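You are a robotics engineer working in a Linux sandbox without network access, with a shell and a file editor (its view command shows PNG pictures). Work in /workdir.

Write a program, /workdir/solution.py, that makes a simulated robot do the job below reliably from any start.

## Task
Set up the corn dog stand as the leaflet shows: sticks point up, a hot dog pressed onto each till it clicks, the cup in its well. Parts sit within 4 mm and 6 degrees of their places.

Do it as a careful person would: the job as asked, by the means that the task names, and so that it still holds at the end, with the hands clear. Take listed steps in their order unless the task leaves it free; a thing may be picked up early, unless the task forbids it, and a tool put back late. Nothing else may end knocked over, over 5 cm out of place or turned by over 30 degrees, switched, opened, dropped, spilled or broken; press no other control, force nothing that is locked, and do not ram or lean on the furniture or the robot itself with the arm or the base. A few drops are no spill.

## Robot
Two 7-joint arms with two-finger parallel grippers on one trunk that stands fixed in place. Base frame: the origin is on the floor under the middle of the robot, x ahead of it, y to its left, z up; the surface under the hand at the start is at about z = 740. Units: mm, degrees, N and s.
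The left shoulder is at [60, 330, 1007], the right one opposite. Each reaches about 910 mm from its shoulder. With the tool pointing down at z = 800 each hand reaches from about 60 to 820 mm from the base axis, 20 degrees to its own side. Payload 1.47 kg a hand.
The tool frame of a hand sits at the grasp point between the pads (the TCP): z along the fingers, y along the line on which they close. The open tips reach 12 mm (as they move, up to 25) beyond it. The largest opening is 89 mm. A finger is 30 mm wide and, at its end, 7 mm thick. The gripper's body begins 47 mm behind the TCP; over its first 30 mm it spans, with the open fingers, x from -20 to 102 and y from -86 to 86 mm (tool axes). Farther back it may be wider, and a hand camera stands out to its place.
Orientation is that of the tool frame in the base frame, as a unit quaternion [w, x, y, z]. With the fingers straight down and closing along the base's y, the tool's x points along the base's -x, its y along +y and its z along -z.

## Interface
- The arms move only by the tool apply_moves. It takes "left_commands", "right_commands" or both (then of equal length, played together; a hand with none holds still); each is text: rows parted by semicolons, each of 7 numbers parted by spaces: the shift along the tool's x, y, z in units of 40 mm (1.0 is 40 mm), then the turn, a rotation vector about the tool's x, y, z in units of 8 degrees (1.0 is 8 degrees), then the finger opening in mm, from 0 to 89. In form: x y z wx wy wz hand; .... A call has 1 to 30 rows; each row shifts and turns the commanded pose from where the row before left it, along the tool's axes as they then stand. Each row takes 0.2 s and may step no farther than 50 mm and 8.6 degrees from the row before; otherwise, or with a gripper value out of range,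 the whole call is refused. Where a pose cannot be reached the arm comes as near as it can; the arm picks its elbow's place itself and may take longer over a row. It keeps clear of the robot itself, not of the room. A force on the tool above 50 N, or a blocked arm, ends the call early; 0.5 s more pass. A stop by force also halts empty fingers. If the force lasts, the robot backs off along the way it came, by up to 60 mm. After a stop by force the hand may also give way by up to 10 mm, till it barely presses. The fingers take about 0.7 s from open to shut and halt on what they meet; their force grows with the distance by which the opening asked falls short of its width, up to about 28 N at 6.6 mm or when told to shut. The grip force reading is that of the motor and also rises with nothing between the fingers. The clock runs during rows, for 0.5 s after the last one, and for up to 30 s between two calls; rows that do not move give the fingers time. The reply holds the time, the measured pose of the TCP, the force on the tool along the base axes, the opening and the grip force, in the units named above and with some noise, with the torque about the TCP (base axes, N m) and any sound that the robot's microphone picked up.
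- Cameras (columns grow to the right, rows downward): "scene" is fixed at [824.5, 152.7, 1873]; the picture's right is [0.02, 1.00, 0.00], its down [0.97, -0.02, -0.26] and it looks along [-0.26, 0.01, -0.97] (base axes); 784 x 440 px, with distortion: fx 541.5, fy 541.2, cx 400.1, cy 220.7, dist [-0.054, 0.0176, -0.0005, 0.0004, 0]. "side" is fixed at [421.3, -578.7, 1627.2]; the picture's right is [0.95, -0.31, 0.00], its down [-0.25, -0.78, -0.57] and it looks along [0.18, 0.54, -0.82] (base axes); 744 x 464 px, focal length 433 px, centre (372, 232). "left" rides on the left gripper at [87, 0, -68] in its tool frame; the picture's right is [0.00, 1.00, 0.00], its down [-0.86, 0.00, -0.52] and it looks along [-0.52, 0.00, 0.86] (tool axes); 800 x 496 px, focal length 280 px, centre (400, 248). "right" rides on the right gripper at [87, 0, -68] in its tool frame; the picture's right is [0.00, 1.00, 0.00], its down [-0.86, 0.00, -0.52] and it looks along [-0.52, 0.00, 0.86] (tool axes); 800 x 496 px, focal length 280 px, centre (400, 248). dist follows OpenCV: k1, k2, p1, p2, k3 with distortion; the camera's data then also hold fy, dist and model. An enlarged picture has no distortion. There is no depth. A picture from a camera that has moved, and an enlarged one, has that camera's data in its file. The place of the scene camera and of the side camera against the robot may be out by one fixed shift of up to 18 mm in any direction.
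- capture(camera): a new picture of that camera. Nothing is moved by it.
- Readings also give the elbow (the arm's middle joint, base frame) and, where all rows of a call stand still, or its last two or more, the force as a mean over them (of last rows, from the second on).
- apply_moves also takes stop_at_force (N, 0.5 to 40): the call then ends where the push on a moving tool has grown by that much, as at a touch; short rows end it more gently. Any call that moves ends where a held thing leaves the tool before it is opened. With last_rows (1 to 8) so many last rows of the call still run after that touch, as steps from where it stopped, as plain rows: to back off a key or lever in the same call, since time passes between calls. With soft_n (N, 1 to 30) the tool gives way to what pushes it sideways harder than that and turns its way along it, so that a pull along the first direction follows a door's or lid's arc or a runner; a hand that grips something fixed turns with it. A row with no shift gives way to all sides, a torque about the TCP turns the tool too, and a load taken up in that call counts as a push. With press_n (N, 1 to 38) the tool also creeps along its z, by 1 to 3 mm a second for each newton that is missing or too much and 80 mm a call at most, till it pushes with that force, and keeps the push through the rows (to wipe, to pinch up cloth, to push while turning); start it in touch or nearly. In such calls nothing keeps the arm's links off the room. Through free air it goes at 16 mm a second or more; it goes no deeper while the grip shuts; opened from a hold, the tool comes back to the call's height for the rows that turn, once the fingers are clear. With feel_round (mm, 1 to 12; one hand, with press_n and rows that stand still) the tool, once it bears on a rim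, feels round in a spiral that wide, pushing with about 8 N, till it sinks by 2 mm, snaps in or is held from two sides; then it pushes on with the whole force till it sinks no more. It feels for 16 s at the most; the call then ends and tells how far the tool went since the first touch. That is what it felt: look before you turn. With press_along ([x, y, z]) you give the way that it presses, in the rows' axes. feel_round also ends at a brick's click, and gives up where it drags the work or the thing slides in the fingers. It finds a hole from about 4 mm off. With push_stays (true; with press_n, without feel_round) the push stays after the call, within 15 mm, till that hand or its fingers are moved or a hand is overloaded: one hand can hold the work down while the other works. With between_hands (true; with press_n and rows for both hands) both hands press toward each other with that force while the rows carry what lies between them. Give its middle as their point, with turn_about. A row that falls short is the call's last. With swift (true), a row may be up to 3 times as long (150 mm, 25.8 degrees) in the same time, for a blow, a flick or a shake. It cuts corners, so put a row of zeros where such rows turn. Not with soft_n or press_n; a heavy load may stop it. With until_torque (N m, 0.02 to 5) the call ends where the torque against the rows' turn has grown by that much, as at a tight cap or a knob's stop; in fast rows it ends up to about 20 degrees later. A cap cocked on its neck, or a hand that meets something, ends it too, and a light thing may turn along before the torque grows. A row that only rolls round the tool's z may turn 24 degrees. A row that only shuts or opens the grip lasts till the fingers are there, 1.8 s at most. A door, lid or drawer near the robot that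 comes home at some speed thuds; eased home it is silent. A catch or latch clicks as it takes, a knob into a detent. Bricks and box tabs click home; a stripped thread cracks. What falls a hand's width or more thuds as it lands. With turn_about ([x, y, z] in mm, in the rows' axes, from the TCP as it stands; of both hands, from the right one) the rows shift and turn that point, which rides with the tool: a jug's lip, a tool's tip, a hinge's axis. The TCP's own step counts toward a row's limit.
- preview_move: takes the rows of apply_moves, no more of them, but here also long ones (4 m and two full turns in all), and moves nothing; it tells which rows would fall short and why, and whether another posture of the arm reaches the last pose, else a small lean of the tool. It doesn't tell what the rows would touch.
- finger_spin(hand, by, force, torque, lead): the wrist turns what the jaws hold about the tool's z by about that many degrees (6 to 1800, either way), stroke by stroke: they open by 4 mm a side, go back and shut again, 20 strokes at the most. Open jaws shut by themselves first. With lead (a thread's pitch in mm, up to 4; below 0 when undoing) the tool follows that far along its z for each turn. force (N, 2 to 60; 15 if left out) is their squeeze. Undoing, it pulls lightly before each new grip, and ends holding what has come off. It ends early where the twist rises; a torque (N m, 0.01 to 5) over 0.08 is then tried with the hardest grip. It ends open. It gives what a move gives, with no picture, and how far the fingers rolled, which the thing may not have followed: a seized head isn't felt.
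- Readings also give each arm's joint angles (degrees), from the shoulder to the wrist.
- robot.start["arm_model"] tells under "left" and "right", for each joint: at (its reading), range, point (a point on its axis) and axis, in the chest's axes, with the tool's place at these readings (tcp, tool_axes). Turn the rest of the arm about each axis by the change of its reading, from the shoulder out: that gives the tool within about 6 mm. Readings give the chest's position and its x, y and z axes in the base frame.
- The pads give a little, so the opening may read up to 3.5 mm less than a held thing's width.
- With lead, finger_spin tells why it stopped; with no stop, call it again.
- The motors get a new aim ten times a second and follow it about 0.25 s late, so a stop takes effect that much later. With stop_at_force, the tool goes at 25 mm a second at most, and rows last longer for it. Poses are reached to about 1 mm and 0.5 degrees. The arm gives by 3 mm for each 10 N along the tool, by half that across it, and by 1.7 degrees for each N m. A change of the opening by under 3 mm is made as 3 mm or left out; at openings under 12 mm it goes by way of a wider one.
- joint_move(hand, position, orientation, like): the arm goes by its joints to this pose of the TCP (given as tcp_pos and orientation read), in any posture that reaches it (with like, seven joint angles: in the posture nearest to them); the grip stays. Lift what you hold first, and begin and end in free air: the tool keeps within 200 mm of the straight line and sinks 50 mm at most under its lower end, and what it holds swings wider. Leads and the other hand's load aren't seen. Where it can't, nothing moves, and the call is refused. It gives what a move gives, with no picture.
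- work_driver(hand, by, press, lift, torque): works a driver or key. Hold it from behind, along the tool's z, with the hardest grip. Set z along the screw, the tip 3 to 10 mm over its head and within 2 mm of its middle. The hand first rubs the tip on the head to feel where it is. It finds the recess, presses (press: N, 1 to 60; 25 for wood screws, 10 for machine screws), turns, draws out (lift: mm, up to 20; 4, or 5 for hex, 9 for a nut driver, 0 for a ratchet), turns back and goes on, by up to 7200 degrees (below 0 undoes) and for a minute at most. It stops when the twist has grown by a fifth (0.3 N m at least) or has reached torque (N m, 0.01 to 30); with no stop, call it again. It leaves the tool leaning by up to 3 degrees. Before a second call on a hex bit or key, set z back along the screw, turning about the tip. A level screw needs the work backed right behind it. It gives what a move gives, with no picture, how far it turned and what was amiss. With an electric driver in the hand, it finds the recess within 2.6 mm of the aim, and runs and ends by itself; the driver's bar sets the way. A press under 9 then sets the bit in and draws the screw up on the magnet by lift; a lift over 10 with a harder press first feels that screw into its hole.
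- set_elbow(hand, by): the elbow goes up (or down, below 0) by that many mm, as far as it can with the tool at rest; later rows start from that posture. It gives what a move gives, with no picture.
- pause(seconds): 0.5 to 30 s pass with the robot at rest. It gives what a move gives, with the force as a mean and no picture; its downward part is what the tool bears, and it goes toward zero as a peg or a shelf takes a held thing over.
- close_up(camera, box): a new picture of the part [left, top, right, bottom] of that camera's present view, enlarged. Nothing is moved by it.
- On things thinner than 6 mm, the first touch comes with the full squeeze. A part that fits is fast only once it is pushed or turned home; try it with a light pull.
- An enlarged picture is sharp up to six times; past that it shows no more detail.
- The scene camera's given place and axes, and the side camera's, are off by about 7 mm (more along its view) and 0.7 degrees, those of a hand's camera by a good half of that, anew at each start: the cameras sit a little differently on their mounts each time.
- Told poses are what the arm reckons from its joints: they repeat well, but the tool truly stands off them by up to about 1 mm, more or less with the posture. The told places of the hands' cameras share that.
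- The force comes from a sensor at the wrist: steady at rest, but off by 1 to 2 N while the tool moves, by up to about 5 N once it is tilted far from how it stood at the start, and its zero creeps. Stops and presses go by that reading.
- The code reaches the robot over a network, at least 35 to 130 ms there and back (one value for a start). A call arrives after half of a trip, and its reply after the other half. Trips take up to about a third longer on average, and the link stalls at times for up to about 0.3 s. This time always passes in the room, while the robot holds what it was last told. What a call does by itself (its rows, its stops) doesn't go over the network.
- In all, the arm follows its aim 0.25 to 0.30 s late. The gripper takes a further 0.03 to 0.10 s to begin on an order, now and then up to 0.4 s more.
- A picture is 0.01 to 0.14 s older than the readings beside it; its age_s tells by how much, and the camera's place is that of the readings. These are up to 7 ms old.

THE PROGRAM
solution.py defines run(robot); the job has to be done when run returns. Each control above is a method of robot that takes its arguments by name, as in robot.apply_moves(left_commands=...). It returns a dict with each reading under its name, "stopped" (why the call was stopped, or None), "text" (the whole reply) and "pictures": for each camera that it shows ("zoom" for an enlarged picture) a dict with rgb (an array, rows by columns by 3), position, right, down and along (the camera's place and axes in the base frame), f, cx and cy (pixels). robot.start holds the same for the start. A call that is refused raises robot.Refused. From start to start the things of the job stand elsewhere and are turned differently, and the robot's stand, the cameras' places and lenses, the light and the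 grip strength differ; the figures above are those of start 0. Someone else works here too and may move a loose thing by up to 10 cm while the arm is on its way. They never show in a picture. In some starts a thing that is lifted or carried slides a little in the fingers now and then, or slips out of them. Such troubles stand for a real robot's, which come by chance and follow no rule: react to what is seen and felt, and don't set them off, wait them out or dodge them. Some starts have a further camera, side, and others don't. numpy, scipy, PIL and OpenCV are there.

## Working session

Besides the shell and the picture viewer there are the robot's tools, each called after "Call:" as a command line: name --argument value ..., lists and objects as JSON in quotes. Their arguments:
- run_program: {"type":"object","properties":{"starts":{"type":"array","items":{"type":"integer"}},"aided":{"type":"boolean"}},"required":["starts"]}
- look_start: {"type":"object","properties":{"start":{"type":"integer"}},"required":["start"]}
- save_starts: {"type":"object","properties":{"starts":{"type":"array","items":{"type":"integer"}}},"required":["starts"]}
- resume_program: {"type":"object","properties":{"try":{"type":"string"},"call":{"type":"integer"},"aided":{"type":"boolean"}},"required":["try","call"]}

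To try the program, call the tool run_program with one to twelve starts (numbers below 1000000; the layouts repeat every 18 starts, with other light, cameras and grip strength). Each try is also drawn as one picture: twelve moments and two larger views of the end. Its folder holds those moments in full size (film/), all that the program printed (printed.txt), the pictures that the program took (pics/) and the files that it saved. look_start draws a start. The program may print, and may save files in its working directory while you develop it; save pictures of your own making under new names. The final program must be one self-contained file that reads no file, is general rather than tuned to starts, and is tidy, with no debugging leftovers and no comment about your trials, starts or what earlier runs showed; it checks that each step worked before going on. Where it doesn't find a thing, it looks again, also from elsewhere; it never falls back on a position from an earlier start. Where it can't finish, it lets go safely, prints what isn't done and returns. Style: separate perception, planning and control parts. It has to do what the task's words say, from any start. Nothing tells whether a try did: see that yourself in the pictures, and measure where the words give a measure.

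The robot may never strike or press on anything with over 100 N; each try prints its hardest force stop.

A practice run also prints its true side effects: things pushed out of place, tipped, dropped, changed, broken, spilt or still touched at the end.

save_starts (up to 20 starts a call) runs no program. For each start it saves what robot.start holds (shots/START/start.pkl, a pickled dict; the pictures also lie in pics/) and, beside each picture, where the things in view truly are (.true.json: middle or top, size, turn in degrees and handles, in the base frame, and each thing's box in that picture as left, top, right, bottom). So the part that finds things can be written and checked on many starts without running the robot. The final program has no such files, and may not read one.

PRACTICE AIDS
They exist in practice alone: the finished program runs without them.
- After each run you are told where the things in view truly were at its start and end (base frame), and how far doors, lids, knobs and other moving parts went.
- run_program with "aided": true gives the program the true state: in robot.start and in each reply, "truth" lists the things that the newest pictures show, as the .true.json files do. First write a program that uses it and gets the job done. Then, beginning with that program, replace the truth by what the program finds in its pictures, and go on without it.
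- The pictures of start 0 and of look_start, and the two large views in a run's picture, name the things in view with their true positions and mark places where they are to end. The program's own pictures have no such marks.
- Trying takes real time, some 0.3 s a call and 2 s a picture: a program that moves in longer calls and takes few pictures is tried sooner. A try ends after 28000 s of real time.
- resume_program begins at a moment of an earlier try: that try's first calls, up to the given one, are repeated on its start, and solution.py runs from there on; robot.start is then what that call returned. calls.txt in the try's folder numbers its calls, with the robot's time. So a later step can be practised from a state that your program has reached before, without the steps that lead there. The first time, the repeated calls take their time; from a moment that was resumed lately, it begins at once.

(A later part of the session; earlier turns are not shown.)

Call:
run_program --starts '[1,2,3,4,5,6]' --aided true

```text
start 1: the program ran to its end; ended at 398 s after 253 calls; force stops 0; side effects: none; picture: runs/008_start1/film.png
truly, at the start (base frame, mm): skewer block middle [721.0, 38.0, 758.0], turned -73.0 degrees; pointed stick middle [593.0, 342.0, 761.0], turned 178.0 degrees; pointed stick middle [636.0, 340.0, 761.0], turned 178.0 degrees; pointed stick middle [679.0, 339.0, 761.0], turned 178.0 degrees; pointed stick middle [722.0, 337.0, 761.0], turned 178.0 degrees; pointed stick middle [765.0, 336.0, 761.0], turned 178.0 degrees; pointed stick middle [808.0, 334.0, 761.0], turned 178.0 degrees; dipping cup middle [511.0, -111.0, 805.0], turned -170.0 degrees; hot dog middle [573.0, -246.0, 760.0], turned -176.0 degrees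; hot dog middle [616.0, -245.0, 760.0], turned -176.0 degrees; hot dog middle [659.0, -244.0, 760.0], turned -176.0 degrees; hot dog middle [702.0, -243.0, 760.0], turned -176.0 degrees; hot dog middle [745.0, -242.0, 760.0], turned -176.0 degrees; hot dog middle [788.0, -241.0, 760.0], turned -176.0 degrees; ribbed board middle [681.0, -243.0, 750.0], turned -89.0 degrees
truly, at the end (base frame, mm): skewer block middle [721.0, 38.0, 758.0], turned -73.0 degrees; pointed stick middle [742.0, -35.0, 821.0], turned -73.0 degrees; pointed stick middle [729.0, 8.0, 821.0], turned -66.0 degrees; pointed stick middle [715.0, 53.0, 821.0], turned -73.0 degrees; pointed stick middle [705.0, 99.0, 821.0], turned -80.0 degrees; pointed stick middle [688.0, 141.0, 821.0], turned -80.0 degrees; pointed stick middle [676.0, 189.0, 821.0], turned -99.0 degrees; dipping cup middle [762.0, -93.0, 817.0], turned 177.0 degrees; hot dog middle [676.0, 192.0, 897.0], turned 9.0 degrees; hot dog middle [686.0, 139.0, 895.0], turned 14.0 degrees; hot dog middle [707.0, 100.0, 895.0], turned 16.0 degrees; hot dog middle [714.0, 50.0, 895.0], turned 16.0 degrees; hot dog middle [729.0, 5.0, 895.0], turned 35.0 degrees; hot dog middle [741.0, -37.0, 895.0], turned 63.0 degrees; muffin middle [525.0, -830.0, 756.0], turned -40.0 degrees
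float64(5.189426098962988), 'right': np.float64(0.4535355559761425)}
   354.2 grip     r [ 341.1 -620.6 1072.5] F [-0.4, 0.5, -0.1] T [-0.06, -0.06, -0.01] w 88.8 0.0 | None 
   360.6 joint    r [ 556.5 -110.9  976.3] F [-0.3, 0.4, 0.0] T [-0.08, 0.0, 0.01] w 88.8 0.0 | None 
   362.8 joint    r [ 464.2 -111.2  970.6] F [-0.4, 0.5, 0.0] T [-0.05, -0.06, -0.03] w 88.8 0.1 | None 
== dipping cup 0 hole 5 60 [55.   0.  97.3] [-0.5  0.  -0.9]
   368.2 joint    r [ 511.5 -111.6  912. ] F [-1.0, 1.8, -0.3] T [-0.21, -0.09, -0.09] w 88.8 0.1 | None 
        dq [ 8.8 -0.  -9.1 -0.5  0.9  0.9 -0.7] dp [0.5 0.4 0.3]
   371.4 move     r [ 510.7 -112.4  851.7] F [-0.6, 2.1, 0.0] T [-0.26, -0.04, -0.06] w 88.8 0.0 | None 
   372.9 grip     r [ 510.6 -112.5  851.3] F [-0.8, 2.0, -0.2] T [-0.21, 0.01, -0.06] w 57.4 27.3 | None 
   374.6 move     r [ 510.1 -112.2  911.7] F [-0.9, 1.8, -1.9] T [-0.19, -0.07, -0.09] w 57.4 27.9 | None 
   377.0 joint    r [760.9 -93.6 907.7] F [-0.6, 1.3, -2.4] T [-0.09, -0.06, -0.08] w 57.4 27.8 | None 
     NEW above dipping cup [761.0, -92.0, 861.0] 177.0 0 257
     truth dipping cup [761.0, -92.0, 861.0] 177.0 0 [796.0, 926.0] expected [761.2 -92.5 861. ]
   380.2 move     r [761.3 -93.7 863.8] F [-0.7, 1.7, -0.8] T [-0.16, -0.16, -0.12] w 57.0 27.7 | stopped in row 9 (right hand): the force on the tool changed by as much as was asked; the commanded pose now lies on the row's line, as far along as the tool got ["stopped in row 9 (right hand): the force on the tool changed by as much as was asked; the commanded pose now lies on the row's line, as far along as the tool got"]
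   381.4 grip     r [760.8 -94.3 863.7] F [-0.9, 1.5, -0.3] T [-0.17, -0.09, -0.11] w 66.2 0.0 | None 
   382.9 move     r [761.1 -94.1 918.5] F [-0.6, 2.1, -0.7] T [-0.21, -0.06, -0.1] w 66.2 0.1 | None 
     NEW away dipping cup [762.0, -93.0, 817.0] 177.0 0 44
     truth dipping cup [762.0, -93.0, 817.0] 177.0 0 [752.0, 882.0] expected [761.1 -93.  817. ]
   384.5 grip     r [760.9 -93.9 918.5] F [-0.8, 2.1, -0.8] T [-0.2, -0.09, -0.11] w 88.4 0.1 | None 
   387.8 joint    r [ 677.8  -26.4 1073.9] F [-0.5, 0.6, -0.7] T [-0.03, -0.07, -0.05] w 88.4 0.1 | None 
   391.0 joint    r [ 615.8   38.2 1092.5] F [-0.2, 0.1, 0.0] T [0.02, -0.05, -0.01] w 88.4 0.1 | None 
   394.6 joint    r [ 605.2 -374.1 1103.3] F [0.1, 0.0, -0.2] T [0.0, 0.0, -0.01] w 88.4 0.0 | None 
   398.1 joint    r [ 340.8 -620.6 1071.7] F [-0.4, 0.5, -0.1] T [-0.07, -0.04, -0.01] w 88.4 0.0 | None

start 2: the program ran to its end; ended at 419 s after 264 calls; force stops 0; side effects: none; picture: runs/008_start2/film.png
truly, at the start (base frame, mm): skewer block middle [531.0, -86.0, 758.0], turned 1.0 degrees; pointed stick middle [415.0, 245.0, 761.0], turned 180.0 degrees; pointed stick middle [458.0, 245.0, 761.0], turned 180.0 degrees; pointed stick middle [501.0, 245.0, 761.0], turned 180.0 degrees; pointed stick middle [544.0, 245.0, 761.0], turned 180.0 degrees; pointed stick middle [587.0, 245.0, 761.0], turned 180.0 degrees; pointed stick middle [630.0, 244.0, 761.0], turned 180.0 degrees; dipping cup middle [705.0, -294.0, 805.0], turned -167.0 degrees; hot dog middle [368.0, -350.0, 760.0], turned -179.0 degrees; hot dog middle [411.0, -351.0, 760.0], turned -179.0 degrees; hot dog middle [454.0, -352.0, 760.0], turned -179.0 degrees; hot dog middle [497.0, -353.0, 760.0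], turned -179.0 degrees; hot dog middle [540.0, -354.0, 760.0], turned -179.0 degrees; hot dog middle [583.0, -355.0, 760.0], turned -179.0 degrees; ribbed board middle [476.0, -353.0, 750.0], turned -91.0 degrees; stick rest middle [523.0, 245.0, 751.0], turned -90.0 degrees
truly, at the end (base frame, mm): skewer block middle [531.0, -86.0, 758.0], turned 1.0 degrees; pointed stick middle [604.0, -86.0, 821.0], turned -59.0 degrees; pointed stick middle [560.0, -87.0, 821.0], turned -68.0 degrees; pointed stick middle [513.0, -84.0, 821.0], turned -70.0 degrees; pointed stick middle [470.0, -86.0, 821.0], turned -67.0 degrees; pointed stick middle [420.0, -87.0, 821.0], turned -28.0 degrees; pointed stick middle [375.0, -87.0, 821.0], turned -16.0 degrees; dipping cup middle [667.0, -82.0, 817.0], turned -101.0 degrees; hot dog middle [603.0, -88.0, 895.0], turned 101.0 degrees; hot dog middle [561.0, -90.0, 895.0], turned -59.0 degrees; hot dog middle [513.0, -81.0, 895.0], turned -58.0 degrees; hot dog middle [473.0, -86.0, 895.0], turned 3.0 degrees; hot dog middle [418.0, -85.0, 895.0], turned -49.0 degrees; hot dog middle [374.0, -85.0, 895.0], turned -15.0 degrees; muffin middle [375.0, -880.0, 756.0], turned -40.0 degrees; muffin middle [460.0, -870.0, 756.0], turned 10.0 degrees
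0.04, -0.04, 0.01] w 88.8 0.0 | None 
   380.7 joint    r [ 340.7 -620.5 1072. ] F [0.0, -0.7, -0.1] T [0.11, -0.01, 0.0] w 88.8 0.2 | None 
{'left': None, 'right': np.float64(1.2970996017141267)}
   383.2 grip     r [ 341.  -620.3 1072.1] F [-0.1, -0.7, -0.1] T [0.11, -0.03, 0.0] w 88.8 0.1 | None 
NO VIEW cup
   386.4 joint    r [ 659.5 -306.9  970.4] F [0.1, -0.6, -0.2] T [0.11, -0.01, 0.01] w 88.8 0.1 | None 
== dipping cup 0 hole 5 60 [55.   0.  97.3] [-0.5  0.  -0.9]
   389.5 joint    r [ 704.5 -295.   911.6] F [0.2, -0.5, 0.1] T [0.08, 0.0, 0.03] w 88.8 0.1 | None 
   392.8 move     r [ 704.  -294.4  851.8] F [0.1, -0.5, 0.0] T [0.09, 0.0, 0.03] w 88.8 0.1 | None 
   394.8 grip     r [ 704.1 -294.5  851.6] F [0.1, -0.6, 0.1] T [0.11, -0.01, 0.02] w 57.5 25.1 | None 
   396.6 move     r [ 704.1 -294.9  911.8] F [0.1, -0.6, -1.6] T [0.1, 0.0, 0.04] w 57.5 24.8 | None 
   398.1 joint    r [ 703.5 -181.9  970.5] F [0.2, -0.8, -1.7] T [0.14, 0.01, 0.02] w 57.5 24.0 | None 
   399.3 joint    r [669.3 -84.5 909.1] F [0.1, -0.8, -1.3] T [0.12, 0.01, -0.02] w 57.5 24.8 | None 
     NEW above dipping cup [668.0, -82.0, 862.0] -101.0 0 223
     truth dipping cup [668.0, -82.0, 862.0] -101.0 0 [797.0, 927.0] expected [668.9 -83.6 862.4]
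   402.6 move     r [668.1 -84.2 863.6] F [0.0, -1.0, 0.3] T [0.08, 0.05, -0.01] w 57.5 24.6 | stopped in row 9 (right hand): the force on the tool changed by as much as was asked; the commanded pose now lies on the row's line, as far along as the tool got ["stopped in row 9 (right hand): the force on the tool changed by as much as was asked; the commanded pose now lies on the row's line, as far along as the tool got"]
   403.8 grip     r [668.1 -84.2 863.5] F [-0.1, -0.7, 0.0] T [0.09, -0.01, -0.02] w 67.2 0.1 | None 
   405.3 move     r [667.3 -84.8 918.5] F [0.4, -1.1, -0.2] T [0.17, 0.05, 0.0] w 67.2 0.1 | None 
     NEW away dipping cup [667.0, -82.0, 817.0] -101.0 0 45
     truth dipping cup [667.0, -82.0, 817.0] -101.0 0 [752.0, 882.0] expected [668.  -83.6 817. ]
   406.7 grip     r [667.3 -84.6 918.6] F [0.3, -0.9, -0.2] T [0.15, 0.04, -0.01] w 88.8 0.2 | None 
   407.9 joint    r [ 681.2 -121.4  987.4] F [0.4, -1.1, -0.3] T [0.15, 0.08, 0.01] w 88.8 0.0 | None 
   412.7 joint    r [ 426.7  -85.7 1091.9] F [-0.1, 0.1, -0.2] T [0.0, -0.03, -0.01] w 88.8 0.0 | None 
     NEW check hot dog [603.0, -88.0, 895.0] 101.0 2 3
   418.8 joint    r [ 341.  -620.9 1072. ] F [0.1, -0.6, -0.1] T [0.1, 0.01, -0.01] w 88.8 0.0 | None

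start 3: the program ran to its end; ended at 399 s after 285 calls; force stops 0; side effects: none; picture: runs/008_start3/film.png
truly, at the start (base frame, mm): skewer block middle [469.0, -47.0, 758.0], turned -121.0 degrees; pointed stick middle [423.0, 311.0, 761.0], turned 158.0 degrees; pointed stick middle [463.0, 295.0, 761.0], turned 158.0 degrees; pointed stick middle [503.0, 278.0, 761.0], turned 158.0 degrees; pointed stick middle [543.0, 262.0, 761.0], turned 158.0 degrees; pointed stick middle [583.0, 246.0, 761.0], turned 158.0 degrees; pointed stick middle [622.0, 230.0, 761.0], turned 158.0 degrees; dipping cup middle [667.0, -65.0, 805.0], turned -75.0 degrees; hot dog middle [428.0, -387.0, 760.0], turned -162.0 degrees; hot dog middle [470.0, -375.0, 760.0], turned -162.0 degrees; hot dog middle [511.0, -363.0, 760.0], turned -162.0 degrees; hot dog middle [553.0, -352.0, 760.0], turned -162.0 degrees; hot dog middle [594.0, -340.0, 760.0], turned -162.0 degrees; hot dog middle [635.0, -328.0, 760.0], turned -162.0 degrees; ribbed board middle [532.0, -358.0, 750.0], turned -74.0 degrees; stick rest middle [523.0, 270.0, 751.0], turned -112.0 degrees
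truly, at the end (base frame, mm): skewer block middle [469.0, -47.0, 758.0], turned -121.0 degrees; pointed stick middle [428.0, -112.0, 821.0], turned -84.0 degrees; pointed stick middle [427.0, -38.0, 779.0], turned -158.0 degrees; pointed stick middle [479.0, -30.0, 821.0], turned -75.0 degrees; pointed stick middle [500.0, 8.0, 821.0], turned -87.0 degrees; pointed stick middle [548.0, 85.0, 821.0], turned -100.0 degrees; pointed stick middle [526.0, 46.0, 821.0], turned -37.0 degrees; dipping cup middle [634.0, -76.0, 769.0], turned -139.0 degrees; hot dog middle [545.0, 85.0, 895.0], turned 1.0 degrees; hot dog middle [665.0, 23.0, 750.0], turned 144.0 degrees; hot dog middle [498.0, 9.0, 897.0], turned 51.0 degrees; hot dog middle [480.0, -28.0, 897.0], turned -27.0 degrees; hot dog middle [396.0, -121.0, 786.0], turned 119.0 degrees; hot dog middle [426.0, -114.0, 895.0], turned 68.0 degrees; muffin middle [375.0, -930.0, 756.0], turned -40.0 degrees
.2, -0.1, 0.2] T [0.02, 0.03, 0.01] w 88.8 0.0 | None 
== dipping cup 0 hole 5 60 [55.   0.  97.3] [-0.5  0.  -0.9]
   372.1 joint    r [667.  -65.8 911.9] F [-0.1, -0.3, 0.7] T [-0.02, -0.01, 0.0] w 88.8 0.2 | None 
   375.2 move     r [665.9 -66.4 850.9] F [-0.4, -0.2, 1.1] T [-0.07, -0.04, -0.01] w 88.8 0.1 | None 
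   376.6 grip     r [666.7 -66.9 852.2] F [-0.7, -0.3, 2.8] T [-0.03, 0.08, 0.02] w 57.2 27.8 | None 
   378.0 move     r [666.7 -65.9 911.3] F [0.0, -0.1, -0.9] T [-0.04, 0.01, 0.01] w 57.2 28.1 | None 
   379.8 joint    r [ 531.4 -151.2  962.9] F [0.0, 0.1, -0.8] T [-0.06, 0.01, 0.0] w 57.2 27.7 | None 
   381.3 joint    r [ 390.1 -205.2  977.6] F [-0.1, 0.0, -0.6] T [-0.08, 0.0, 0.01] w 57.2 27.9 | None 
   382.3 joint    r [ 397.9 -166.   908.8] F [-0.1, 0.0, -0.2] T [-0.06, -0.01, -0.01] w 57.2 27.7 | None 
     NEW above dipping cup [398.0, -164.0, 862.0] -71.0 0 292
     truth dipping cup [398.0, -164.0, 862.0] -71.0 0 [797.0, 927.0] expected [ 398.1 -164.9  862.1]
   383.5 move     r [ 398.3 -165.9  908.4] F [-0.2, 0.0, -0.5] T [-0.09, -0.01, -0.02] w 57.2 27.2 | stopped in row 2 (right hand): the force on the tool changed by as much as was asked; the commanded pose now lies on the row's line, as far along as the tool got ["stopped in row 2 (right hand): the force on the tool changed by as much as was asked; the commanded pose now lies on the row's line, as far along as the tool got"]
   384.7 grip     r [ 398.9 -165.7  908.6] F [0.1, -0.2, 1.1] T [-0.08, -0.02, -0.02] w 66.8 0.6 | None 
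   385.4 move     r [ 397.5 -165.1  918.4] F [0.3, -0.4, 1.1] T [-0.07, -0.01, -0.01] w 66.8 0.5 | None 
     NEW away pointed stick [428.0, -112.0, 821.0] -84.0 2 3
     NEW away dipping cup [399.0, -170.0, 860.0] -64.0 8 6
     NEW away hot dog [426.0, -114.0, 895.0] 68.0 2 3
     truth dipping cup [399.0, -170.0, 860.0] -64.0 8 [790.0, 930.0] expected [ 398.4 -164.4  817. ]
   386.9 grip     r [ 397.3 -165.1  918.2] F [-0.3, -0.1, 0.9] T [-0.08, -0.02, -0.01] w 88.8 0.1 | None 
   387.9 joint    r [ 396.9 -165.5  978.4] F [-0.1, -0.2, 1.2] T [-0.07, 0.01, 0.01] w 88.8 0.0 | None 
   392.9 joint    r [ 364.6  -47.5 1092.5] F [0.2, -0.1, 0.4] T [0.0, 0.03, 0.0] w 88.8 0.1 | None 
     NEW check dipping cup [634.0, -76.0, 769.0] -139.0 90 50
     NEW check hot dog [665.0, 23.0, 750.0] 144.0 90 7
     NEW check hot dog [396.0, -121.0, 786.0] 119.0 90 3
   399.0 joint    r [ 340.7 -621.  1072.1] F [0.4, 0.2, 0.2] T [-0.02, 0.05, 0.0] w 88.8 0.1 | None

start 4: the program ran to its end; ended at 388 s after 229 calls; force stops 0; side effects: none; picture: runs/008_start4/film.png
truly, at the start (base frame, mm): skewer block middle [652.0, 105.0, 758.0], turned 2.0 degrees; pointed stick middle [581.0, 371.0, 761.0], turned -173.0 degrees; pointed stick middle [624.0, 376.0, 761.0], turned -173.0 degrees; pointed stick middle [667.0, 381.0, 761.0], turned -173.0 degrees; pointed stick middle [710.0, 386.0, 761.0], turned -173.0 degrees; pointed stick middle [752.0, 391.0, 761.0], turned -173.0 degrees; pointed stick middle [795.0, 396.0, 761.0], turned -173.0 degrees; dipping cup middle [767.0, -48.0, 805.0], turned 85.0 degrees; hot dog middle [487.0, -195.0, 760.0], turned -173.0 degrees; hot dog middle [530.0, -192.0, 760.0], turned -173.0 degrees; hot dog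 middle [573.0, -188.0, 760.0], turned -173.0 degrees; hot dog middle [616.0, -185.0, 760.0], turned -173.0 degrees; hot dog middle [659.0, -181.0, 760.0], turned -173.0 degrees; hot dog middle [702.0, -178.0, 760.0], turned -173.0 degrees; ribbed board middle [594.0, -186.0, 750.0], turned -85.0 degrees
truly, at the end (base frame, mm): skewer block middle [636.0, 98.0, 758.0], turned 3.0 degrees; pointed stick middle [710.0, 104.0, 821.0], turned -68.0 degrees; pointed stick middle [664.0, 102.0, 821.0], turned -66.0 degrees; pointed stick middle [620.0, 96.0, 821.0], turned -66.0 degrees; pointed stick middle [574.0, 94.0, 821.0], turned -86.0 degrees; pointed stick middle [528.0, 94.0, 821.0], turned -81.0 degrees; pointed stick middle [482.0, 90.0, 821.0], turned -94.0 degrees; dipping cup middle [767.0, -48.0, 805.0], turned 85.0 degrees; hot dog middle [709.0, 107.0, 895.0], turned 64.0 degrees; hot dog middle [663.0, 105.0, 895.0], turned 75.0 degrees; hot dog middle [621.0, 93.0, 895.0], turned 23.0 degrees; hot dog middle [576.0, 92.0, 895.0], turned -17.0 degrees; hot dog middle [529.0, 95.0, 895.0], turned -15.0 degrees; hot dog middle [483.0, 89.0, 895.0], turned -6.0 degrees; muffin middle [525.0, -830.0, 756.0], turned -40.0 degrees
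 335.5 joint    r [ 704.4 -201.8  837.5] F [-0.1, 0.3, 0.2] T [-0.06, 0.0, 0.01] w 29.5 0.1 | None 
   338.8 move     r [ 703.8 -201.1  776.4] F [0.2, 0.0, 0.3] T [-0.03, 0.02, 0.03] w 29.5 0.0 | None 
   340.1 grip     r [ 703.8 -201.2  776.5] F [0.1, -0.2, 0.4] T [-0.04, 0.02, 0.03] w 20.4 27.9 | None 
   342.0 move     r [ 703.5 -201.3  837. ] F [0.0, 0.0, -0.3] T [-0.03, -0.01, 0.01] w 20.4 27.3 | None 
   343.9 joint    r [553.8 -26.6 915.8] F [0.0, 0.3, -0.6] T [-0.03, 0.02, 0.0] w 20.4 27.7 | None 
   345.6 joint    r [ 404.1   99.  1049.4] F [0.1, -0.4, -0.5] T [0.04, 0.02, 0.05] w 20.4 28.2 | None 
   346.7 joint    r [464.7  91.7 998.3] F [-0.2, 0.0, -0.6] T [0.0, -0.01, 0.01] w 20.4 27.9 | None 
     NEW above hot dog [481.0, 90.0, 975.0] -7.0 0 46
     truth hot dog [481.0, 90.0, 975.0] -7.0 0 [912.0, 1037.0] expected [481.3  89.6 974.8]
   350.5 move     r [464.4  92.  926.7] F [-0.1, -0.4, -0.2] T [0.04, 0.04, 0.04] w 20.4 28.0 | None 
   353.0 move     r [465.   93.4 918.9] F [-1.1, -1.3, 13.6] T [-0.18, -0.01, 0.01] w 20.4 27.3 | None 
   354.9 move     r [467.3  95.6 916.8] F [-1.2, -2.6, 25.4] T [-0.41, -0.31, 0.0] w 20.9 27.7 | None ['heard: snap']
   357.3 grip     r [466.8  95.4 917.7] F [0.1, -0.1, -0.2] T [0.0, -0.01, 0.01] w 30.4 0.1 | None 
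   358.9 move     r [411.5  94.1 918.1] F [0.1, -0.3, 0.1] T [0.03, 0.03, 0.04] w 30.4 0.1 | None 
     NEW away hot dog [483.0, 89.0, 895.0] -6.0 1 44
     truth hot dog [483.0, 89.0, 895.0] -6.0 1 [833.0, 958.0] expected [481.2  89.9 895. ]
   360.8 grip     r [411.8  94.4 918.8] F [-0.2, -0.2, -0.2] T [0.02, -0.03, 0.03] w 88.8 0.2 | None 
   363.0 joint    r [ 531.1   98.3 1091.9] F [0.1, 0.0, 0.2] T [-0.02, 0.03, 0.0] w 88.8 0.0 | None 
   366.6 joint    r [ 586.9 -329.5 1087. ] F [-0.1, -0.1, -0.2] T [0.01, 0.0, 0.01] w 88.8 0.1 | None 
   370.1 joint    r [ 340.9 -620.8 1071.4] F [0.2, -0.2, -0.1] T [0.03, 0.03, 0.02] w 88.8 0.0 | None 
{'left': None, 'right': None}
   373.6 grip     l [ 341.   620.6 1071.9] F [0.3, -0.6, -0.2] T [0.08, 0.05, 0.0] w 88.8 0.1 | None 
NO VIEW cup
NO VIEW cup
NO PLAN dipping cup 0
   374.8 grip     l [ 341.   620.6 1071.9] F [0.3, -0.7, -0.2] T [0.09, 0.05, 0.0] w 88.8 0.1 | None 
   381.3 joint    l [ 531.    97.  1092.3] F [-0.1, -0.5, 0.3] T [0.06, 0.0, 0.01] w 88.8 0.1 | None 
        dq [ 13.5   0.4 -13.2  -0.3  -0.4   0.3   0.1] dp [-0.4 -1.   0.1]
   388.0 joint    l [ 340.6  620.1 1071.8] F [-0.1, -0.9, -0.1] T [0.12, -0.01, 0.01] w 88.8 0.1 | None

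start 5: the program ran to its end; ended at 408 s after 263 calls; force stops 0; side effects: none; picture: runs/008_start5/film.png
truly, at the start (base frame, mm): skewer block middle [547.0, 85.0, 758.0], turned 173.0 degrees; pointed stick middle [456.0, 338.0, 761.0], turned -171.0 degrees; pointed stick middle [498.0, 345.0, 761.0], turned -171.0 degrees; pointed stick middle [541.0, 352.0, 761.0], turned -171.0 degrees; pointed stick middle [583.0, 358.0, 761.0], turned -171.0 degrees; pointed stick middle [626.0, 365.0, 761.0], turned -171.0 degrees; pointed stick middle [668.0, 372.0, 761.0], turned -171.0 degrees; dipping cup middle [627.0, -75.0, 805.0], turned 99.0 degrees; hot dog middle [418.0, -212.0, 760.0], turned 160.0 degrees; hot dog middle [458.0, -229.0, 760.0], turned 160.0 degrees; hot dog middle [498.0, -245.0, 760.0], turned 160.0 degrees; hot dog middle [538.0, -262.0, 760.0], turned 160.0 degrees; hot dog middle [577.0, -278.0, 760.0], turned 160.0 degrees; hot dog middle [617.0, -295.0, 760.0], turned 160.0 degrees; ribbed board middle [518.0, -254.0, 750.0], turned -113.0 degrees
truly, at the end (base frame, mm): skewer block middle [547.0, 85.0, 758.0], turned 173.0 degrees; pointed stick middle [699.0, 66.0, 821.0], turned -73.0 degrees; pointed stick middle [654.0, 74.0, 821.0], turned -72.0 degrees; pointed stick middle [609.0, 80.0, 821.0], turned -75.0 degrees; pointed stick middle [566.0, 83.0, 821.0], turned -78.0 degrees; pointed stick middle [520.0, 89.0, 821.0], turned -77.0 degrees; pointed stick middle [473.0, 93.0, 821.0], turned -77.0 degrees; dipping cup middle [411.0, 101.0, 817.0], turned 27.0 degrees; hot dog middle [696.0, 64.0, 895.0], turned 91.0 degrees; hot dog middle [653.0, 76.0, 895.0], turned 32.0 degrees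; hot dog middle [608.0, 82.0, 895.0], turned -27.0 degrees; hot dog middle [569.0, 83.0, 895.0], turned -7.0 degrees; hot dog middle [523.0, 89.0, 895.0], turned -7.0 degrees; hot dog middle [473.0, 91.0, 895.0], turned -28.0 degrees; muffin middle [425.0, -780.0, 756.0], turned -40.0 degrees; muffin middle [510.0, -770.0, 756.0], turned 10.0 degrees
joint    r [ 496.2  -23.8 1237.6] F [-0.5, 0.3, -1.7] T [-0.02, -0.07, -0.06] w 56.8 27.8 | None 
   380.3 joint    r [ 517.4   12.9 1283. ] F [-0.5, -0.1, -1.8] T [-0.03, -0.04, -0.02] w 56.8 27.6 | None 
REFUSED it found no way there; nothing moved [  9.8 -18.3  29.1 117.5  70.8   5.3 129.4] [ 20.4  -9.6  29.3 112.5  95.4 -17.2 113.8]
   381.4 joint    r [ 524.4   15.1 1273.4] F [-0.3, -0.2, -1.4] T [-0.04, -0.01, 0.0] w 56.8 27.6 | None 
   382.5 joint    r [ 523.6   14.6 1241.7] F [-0.2, -0.2, -1.5] T [-0.02, -0.03, 0.0] w 56.8 27.5 | None 
   383.9 joint    r [ 469.5   14.3 1131.4] F [-0.2, 0.1, -2.0] T [-0.01, -0.08, -0.03] w 56.8 27.7 | None 
   385.2 joint    r [ 334.7    8.2 1029.4] F [-0.6, -0.1, -1.4] T [0.01, -0.11, -0.01] w 56.8 27.9 | None 
   386.6 joint    r [410.  102.2 909. ] F [0.4, -0.3, -0.6] T [0.01, 0.0, 0.0] w 56.8 28.1 | None 
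     NEW above dipping cup [410.0, 103.0, 861.0] 27.0 0 286
     truth dipping cup [410.0, 103.0, 861.0] 27.0 0 [796.0, 927.0] expected [411.  102.3 862.3]
   389.8 move     r [410.8 100.5 863.8] F [-0.7, -0.3, 0.1] T [0.02, -0.16, -0.01] w 56.8 27.7 | stopped in row 9 (right hand): the force on the tool changed by as much as was asked; the commanded pose now lies on the row's line, as far along as the tool got ["stopped in row 9 (right hand): the force on the tool changed by as much as was asked; the commanded pose now lies on the row's line, as far along as the tool got"]
   391.0 grip     r [410.  101.3 863.6] F [-0.5, -0.3, -0.3] T [0.05, -0.12, 0.01] w 67.3 0.0 | None 
   392.4 move     r [410.3 101.5 918.6] F [-0.4, -0.1, -0.2] T [0.02, -0.11, 0.0] w 67.3 0.0 | None 
     NEW away dipping cup [411.0, 101.0, 817.0] 27.0 0 44
     truth dipping cup [411.0, 101.0, 817.0] 27.0 0 [752.0, 882.0] expected [411.  101.7 817. ]
   393.8 grip     r [410.6 101.2 918.6] F [-0.6, 0.0, -0.2] T [0.0, -0.12, -0.01] w 88.7 0.1 | None 
   395.0 joint    r [410.6 101.5 979. ] F [-0.3, 0.2, -0.3] T [-0.02, -0.09, -0.02] w 88.7 0.1 | None 
   397.8 joint    r [ 480.6  306.  1231.6] F [-0.3, 0.0, -0.2] T [0.02, -0.05, -0.06] w 88.7 0.1 | None 
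   400.8 joint    r [ 442.2   84.2 1091.8] F [-0.3, -0.1, -0.3] T [0.01, -0.08, -0.01] w 88.7 0.1 | None 
   404.3 joint    r [ 544.7 -325.9 1087. ] F [-0.4, -0.3, 0.0] T [0.04, -0.07, 0.01] w 88.7 0.0 | None 
        dq [ 15.6  -0.1 -15.3   0.   -0.7   0.    0.4] dp [-0.  -0.4  0.5]
   407.6 joint    r [ 340.9 -620.9 1072.4] F [-0.3, -0.1, -0.4] T [0.01, -0.06, 0.0] w 88.7 0.1 | None

start 6: the program ran to its end; ended at 383 s after 254 calls; force stops 0; side effects: none; picture: runs/008_start6/film.png
truly, at the start (base frame, mm): skewer block middle [507.0, -48.0, 758.0], turned -83.0 degrees; pointed stick middle [545.0, 266.0, 761.0], turned 171.0 degrees; pointed stick middle [588.0, 259.0, 761.0], turned 171.0 degrees; pointed stick middle [630.0, 252.0, 761.0], turned 171.0 degrees; pointed stick middle [673.0, 245.0, 761.0], turned 171.0 degrees; pointed stick middle [715.0, 239.0, 761.0], turned 171.0 degrees; pointed stick middle [758.0, 232.0, 761.0], turned 171.0 degrees; dipping cup middle [716.0, -59.0, 805.0], turned 109.0 degrees; hot dog middle [449.0, -406.0, 760.0], turned -175.0 degrees; hot dog middle [492.0, -404.0, 760.0], turned -175.0 degrees; hot dog middle [535.0, -403.0, 760.0], turned -175.0 degrees; hot dog middle [578.0, -401.0, 760.0], turned -175.0 degrees; hot dog middle [620.0, -399.0, 760.0], turned -175.0 degrees; hot dog middle [663.0, -397.0, 760.0], turned -175.0 degrees; stick rest middle [652.0, 249.0, 751.0], turned -99.0 degrees; ribbed board middle [556.0, -402.0, 750.0], turned -88.0 degrees
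truly, at the end (base frame, mm): skewer block middle [507.0, -48.0, 758.0], turned -83.0 degrees; pointed stick middle [515.0, -124.0, 821.0], turned -83.0 degrees; pointed stick middle [509.0, -75.0, 821.0], turned -103.0 degrees; pointed stick middle [507.0, -29.0, 821.0], turned -122.0 degrees; pointed stick middle [498.0, 14.0, 821.0], turned -121.0 degrees; pointed stick middle [492.0, 61.0, 821.0], turned -137.0 degrees; pointed stick middle [487.0, 107.0, 821.0], turned -107.0 degrees; dipping cup middle [524.0, -183.0, 817.0], turned 126.0 degrees; hot dog middle [484.0, 107.0, 895.0], turned -9.0 degrees; hot dog middle [489.0, 62.0, 895.0], turned 28.0 degrees; hot dog middle [495.0, 13.0, 895.0], turned 53.0 degrees; hot dog middle [510.0, -28.0, 895.0], turned 49.0 degrees; hot dog middle [506.0, -74.0, 895.0], turned 96.0 degrees; hot dog middle [513.0, -126.0, 895.0], turned 110.0 degrees; ribbed board middle [555.0, -402.0, 750.0], turned -88.0 degrees
1092.6] F [0.2, -0.1, -0.2] T [0.01, 0.02, 0.01] w 88.4 0.1 | None 
   348.1 joint    r [ 340.9 -621.4 1072.2] F [0.3, 0.2, -0.1] T [-0.03, 0.04, 0.0] w 88.4 0.1 | None 
{'left': np.float64(2.203991762864823), 'right': np.float64(0.18385275202902168)}
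   350.9 grip     r [ 340.9 -621.4 1072.3] F [0.3, 0.1, 0.0] T [-0.03, 0.04, 0.0] w 88.4 0.2 | None 
NO VIEW cup
   353.8 joint    r [675.3 -81.9 970.3] F [0.3, -0.1, -0.3] T [0.01, 0.03, 0.01] w 88.4 0.1 | None 
== dipping cup 0 hole 5 60 [55.   0.  97.3] [-0.5  0.  -0.9]
   355.9 joint    r [715.5 -59.5 912.1] F [0.1, 0.1, 0.2] T [-0.02, 0.01, 0.0] w 88.4 0.0 | None 
   358.9 move     r [715.4 -60.3 851.9] F [0.1, 0.0, 0.1] T [-0.02, 0.01, 0.01] w 88.4 0.0 | None 
   360.3 grip     r [715.3 -60.5 852.2] F [-0.1, 0.5, 0.7] T [-0.06, -0.03, -0.01] w 57.1 28.4 | None 
   361.8 move     r [715.7 -59.4 911.4] F [0.4, 0.0, -1.4] T [-0.02, 0.07, 0.04] w 57.1 27.5 | None 
   363.1 joint    r [ 625.7 -124.7  978.1] F [0.1, 0.6, -1.5] T [-0.08, 0.02, 0.0] w 57.1 28.3 | None 
   364.5 joint    r [ 523.8 -185.3  908.8] F [0.6, 0.4, -1.2] T [-0.08, 0.08, 0.04] w 57.1 27.1 | None 
     NEW above dipping cup [524.0, -184.0, 862.0] 126.0 0 236
     truth dipping cup [524.0, -184.0, 862.0] 126.0 0 [797.0, 927.0] expected [ 524.1 -184.3  862.1]
   367.5 move     r [ 523.3 -184.5  864. ] F [0.5, -0.5, 0.2] T [-0.02, -0.05, 0.01] w 57.1 27.1 | stopped in row 9 (right hand): the force on the tool changed by as much as was asked; the commanded pose now lies on the row's line, as far along as the tool got ["stopped in row 9 (right hand): the force on the tool changed by as much as was asked; the commanded pose now lies on the row's line, as far along as the tool got"]
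   368.7 grip     r [ 523.4 -184.5  864.1] F [0.2, 0.0, 0.2] T [-0.01, 0.02, 0.02] w 66.4 0.0 | None 
   370.1 move     r [ 523.5 -185.4  918.6] F [0.3, 0.0, -0.2] T [0.01, 0.03, 0.03] w 66.4 0.0 | None 
     NEW away dipping cup [524.0, -183.0, 817.0] 126.0 0 45
     truth dipping cup [524.0, -183.0, 817.0] 126.0 0 [752.0, 882.0] expected [ 523.7 -184.   817. ]
   371.3 grip     r [ 523.7 -185.4  918.9] F [0.4, 0.3, 0.1] T [-0.05, 0.04, 0.03] w 88.4 0.0 | None 
   374.3 joint    r [ 456.1 -105.9 1074.4] F [0.1, 0.2, 0.0] T [-0.04, 0.02, 0.02] w 88.4 0.1 | None 
   377.2 joint    r [ 402.2  -48.5 1092.9] F [0.0, 0.3, -0.4] T [-0.06, -0.01, -0.01] w 88.4 0.1 | None 
   383.3 joint    r [ 341.1 -621.1 1072.4] F [0.0, 0.4, -0.6] T [-0.07, 0.01, 0.0] w 88.4 0.0 | None
```

```bash
ls /workdir/runs
```

```text
002_start0
003_start0
004_start0
005_start0
006_start0
007_start0
008_start1
008_start2
008_start3
008_start4
008_start5
008_start6
```

```bash
cd /workdir/runs; for s in 1 2 3 4 5 6; do echo "=== $s"; grep -E "^cams|SLIP|LOST|MOVED|NO |REFUSED|heard: [^s]|NEW.*(block|rest|board)" 008_start$s/printed.txt | cut -c1-200; done; echo; grep -E "truth hot dog.*895|truth hot dog.*897|NEW (check|end|away) hot" 008_start1/printed.txt 008_start2/printed.txt | cut -c1-160
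```

```text
=== 1
cams ['scene', 'right', 'left', 'side']
NO VIEW survey
NO VIEW calib
NO VIEW calib
NO VIEW calib
NO VIEW calib
     NEW hover stick rest [700.0, 338.0, 751.0] -92.0 0 999
     NEW above ribbed board [681.0, -243.0, 750.0] -89.0 0 999
SLIP tool frame [ 3.5 -0.2 -0.1] tilt 0 base [-0.9  2.1 -2.6]
NO VIEW survey
NO VIEW calib
NO VIEW calib
NO VIEW calib
NO VIEW calib
SLIP tool frame [ 3.5 -1.2  1.6] tilt 0 base [-0.9 -1.3 -3.8]
SLIP tool frame [3.3 0.  0.6] tilt 0 base [-1.6 -0.5 -2.9]
SLIP tool frame [ 2.6  0.5 -0.8] tilt 1 base [-2.3 -0.1 -1.4]
SLIP tool frame [ 3.2  0.1 -0.6] tilt 0 base [-2.4 -0.6 -2. ]
REFUSED it found no way there; nothing moved [  5.4  45.9   4.6  69.3 -81.7 -12.6 -86.5] [  15.9   43.5   -5.8   66.6 -113.4  -35.   -79. ]
SLIP tool frame [ 2.8 -0.2 -0.8] tilt 1 base [-1.3 -1.7 -2. ]
SLIP tool frame [ 2.9  0.5 -0.7] tilt 1 base [-1.  -2.  -2.1]
=== 2
cams ['scene', 'right', 'left', 'side']
NO VIEW survey
     NEW calib ribbed board [476.0, -353.0, 750.0] -91.0 0 999
NO VIEW calib
     NEW hover stick rest [523.0, 245.0, 751.0] -90.0 0 999
REFUSED it found no way there; nothing moved [ 81.5  19.3 -25.7 114.1  49.6   2.3 142.5] [ 81.4  23.   -9.  126.1  86.9 -35.5 137.9]
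SLIP tool frame [-1.3 -1.9 -0.7] tilt 0 base [-0.3 -1.9  1.4]
NO VIEW survey
SLIP tool frame [ 0.9  0.4 -2.7] tilt 0 base [-1.4  2.2  1. ]
NO VIEW cup
=== 3
cams ['scene', 'right', 'left', 'side']
NO VIEW survey
     NEW calib stick rest [523.0, 270.0, 751.0] -112.0 0 999
     NEW calib ribbed board [532.0, -358.0, 750.0] -74.0 0 999
REFUSED it found no way there; nothing moved [ 27.6   5.6  13.3 127.1 140.9 -22.1 -19.1] [ 45.5   8.5  -3.2 127.5 119.    3.9  19.9]
REFUSED it found no way there; nothing moved [ 40.1   7.3   2.  125.6 131.8 -26.2  -8. ] [ 57.6   8.3 -15.9 128.6 118.5   0.3  24.8]
SLIP tool frame [-6.1  0.1  6.1] tilt 18 base [ 2.9 -8.1  0.7]
REFUSED it found no way there; nothing moved [ 42.1   9.8  -3.7 121.9 128.1 -24.5  -9.2] [ 55.4   9.2 -18.9 127.5 113.3   3.1  24.8]
NO VIEW survey
SLIP tool frame [-0.3 -0.2 -0.3] tilt 2 base [-0.1 -0.2  0.4]
REFUSED it found no way there; nothing moved [ -49.9   15.7   50.5  109.6  -34.6   20.8 -127.4] [ -45.8    5.2   48.1  122.3  -69.6  -11.3 -119.1]
REFUSED it found no way there; nothing moved [ -46.6    5.3   49.   122.3  -69.8  -11.1 -119.2] [ -40.5   -5.6   44.3  135.1 -103.8  -43.9 -111.2]
REFUSED it found no way there; nothing moved [ -45.    23.9   41.1  111.8  -49.     6.7 -124.3] [ -49.3   12.8   44.3  125.8  -76.1  -24.5 -128.5]
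=== 4
cams ['scene', 'right', 'left', 'side']
NO VIEW survey
     NEW calib stick rest [688.0, 383.0, 751.0] -83.0 0 999
     NEW calib ribbed board [594.0, -186.0, 750.0] -85.0 0 999
NO VIEW survey
NO VIEW calib
NO VIEW calib
NO VIEW calib
NO VIEW calib
REFUSED it found no way there; nothing moved [  1.2  39.2  -1.3  94.3 -88.3 -39.9  61.2] [  8.4  39.1   2.1  88.3 -44.1 -16.9  78.6]
     NEW away skewer block [637.0, 99.0, 758.0] 3.0 0 16
NO VIEW cup
NO VIEW cup
NO PLAN dipping cup 0
=== 5
cams ['scene', 'right', 'left', 'side']
NO VIEW survey
     NEW calib stick rest [562.0, 355.0, 751.0] -81.0 0 999
     NEW calib ribbed board [518.0, -254.0, 750.0] -113.0 0 999
NO VIEW survey
NO VIEW calib
REFUSED it found no way there; nothing moved [  32.3    4.2  -21.1  133.4   -9.1    9.3 -108.4] [  73.7   13.3  -53.6  117.4  -73.1  -16.6 -104.7]
REFUSED it found no way there; nothing moved [  9.8 -18.3  29.1 117.5  70.8   5.3 129.4] [ 20.4  -9.6  29.3 112.5  95.4 -17.2 113.8]
=== 6
cams ['scene', 'right', 'left', 'side']
     NEW scene ribbed board [556.0, -402.0, 750.0] -88.0 0 999
NO VIEW survey
     NEW calib stick rest [652.0, 249.0, 751.0] -99.0 0 999
NO VIEW survey
SLIP tool frame [ 2.4  0.3 -0.8] tilt 0 base [-2.1  0.4 -1.3]
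SLIP tool frame [ 3.1 -0.8  0.4] tilt 0 base [-0.4 -1.5 -2.9]
NO VIEW cup

008_start1/printed.txt:     NEW away hot dog [676.0, 189.0, 897.0] 7.0 1 76
008_start1/printed.txt:     truth hot dog [676.0, 189.0, 897.0] 7.0 1 [834.0, 959.0] expected [675.7 186.2 895. ]
008_start1/printed.txt:     NEW away hot dog [687.0, 139.0, 895.0] 16.0 1 51
008_start1/printed.txt:     truth hot dog [687.0, 139.0, 895.0] 16.0 1 [833.0, 958.0] expected [689.1 142.2 895. ]
008_start1/printed.txt:     NEW away hot dog [676.0, 192.0, 897.0] 7.0 2 3
008_start1/printed.txt:     NEW away hot dog [705.0, 99.0, 895.0] 16.0 1 44
008_start1/printed.txt:     truth hot dog [705.0, 99.0, 895.0] 16.0 1 [833.0, 958.0] expected [702.6  98.2 895. ]
008_start1/printed.txt:     NEW away hot dog [715.0, 53.0, 895.0] 16.0 1 47
008_start1/printed.txt:     truth hot dog [715.0, 53.0, 895.0] 16.0 1 [833.0, 958.0] expected [716.   54.3 895. ]
008_start1/printed.txt:     NEW away hot dog [714.0, 50.0, 895.0] 16.0 2 3
008_start1/printed.txt:     NEW away hot dog [730.0, 6.0, 895.0] 35.0 2 47
008_start1/printed.txt:     truth hot dog [730.0, 6.0, 895.0] 35.0 2 [832.0, 958.0] expected [729.5  10.3 895. ]
008_start1/printed.txt:     NEW away hot dog [742.0, -36.0, 895.0] 63.0 1 44
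008_start1/printed.txt:     truth hot dog [742.0, -36.0, 895.0] 63.0 1 [833.0, 958.0] expected [742.9 -33.7 895. ]
008_start2/printed.txt:     NEW away hot dog [606.0, -89.0, 895.0] 101.0 2 80
008_start2/printed.txt:     truth hot dog [606.0, -89.0, 895.0] 101.0 2 [832.0, 958.0] expected [606.  -84.7 895. ]
008_start2/printed.txt:     NEW away hot dog [562.0, -86.0, 895.0] -59.0 1 44
008_start2/printed.txt:     truth hot dog [562.0, -86.0, 895.0] -59.0 1 [833.0, 958.0] expected [560.  -85.5 895. ]
008_start2/printed.txt:     NEW away hot dog [561.0, -90.0, 895.0] -59.0 2 4
008_start2/printed.txt:     NEW away hot dog [512.0, -82.0, 895.0] -59.0 2 50
008_start2/printed.txt:     truth hot dog [512.0, -82.0, 895.0] -59.0 2 [832.0, 958.0] expected [514.  -86.3 895. ]
008_start2/printed.txt:     NEW away hot dog [473.0, -86.0, 895.0] 2.0 2 39
008_start2/printed.txt:     truth hot dog [473.0, -86.0, 895.0] 2.0 2 [832.0, 958.0] expected [468.  -87.1 895. ]
008_start2/printed.txt:     NEW away hot dog [419.0, -85.0, 895.0] -50.0 2 54
008_start2/printed.txt:     truth hot dog [419.0, -85.0, 895.0] -50.0 2 [833.0, 958.0] expected [422.  -87.9 895. ]
008_start2/printed.txt:     NEW away hot dog [374.0, -85.0, 895.0] -15.0 2 45
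008_start2/printed.txt:     truth hot dog [374.0, -85.0, 895.0] -15.0 2 [832.0, 958.0] expected [376.  -88.7 895. ]
008_start2/printed.txt:     NEW check hot dog [603.0, -88.0, 895.0] 101.0 2 3
```

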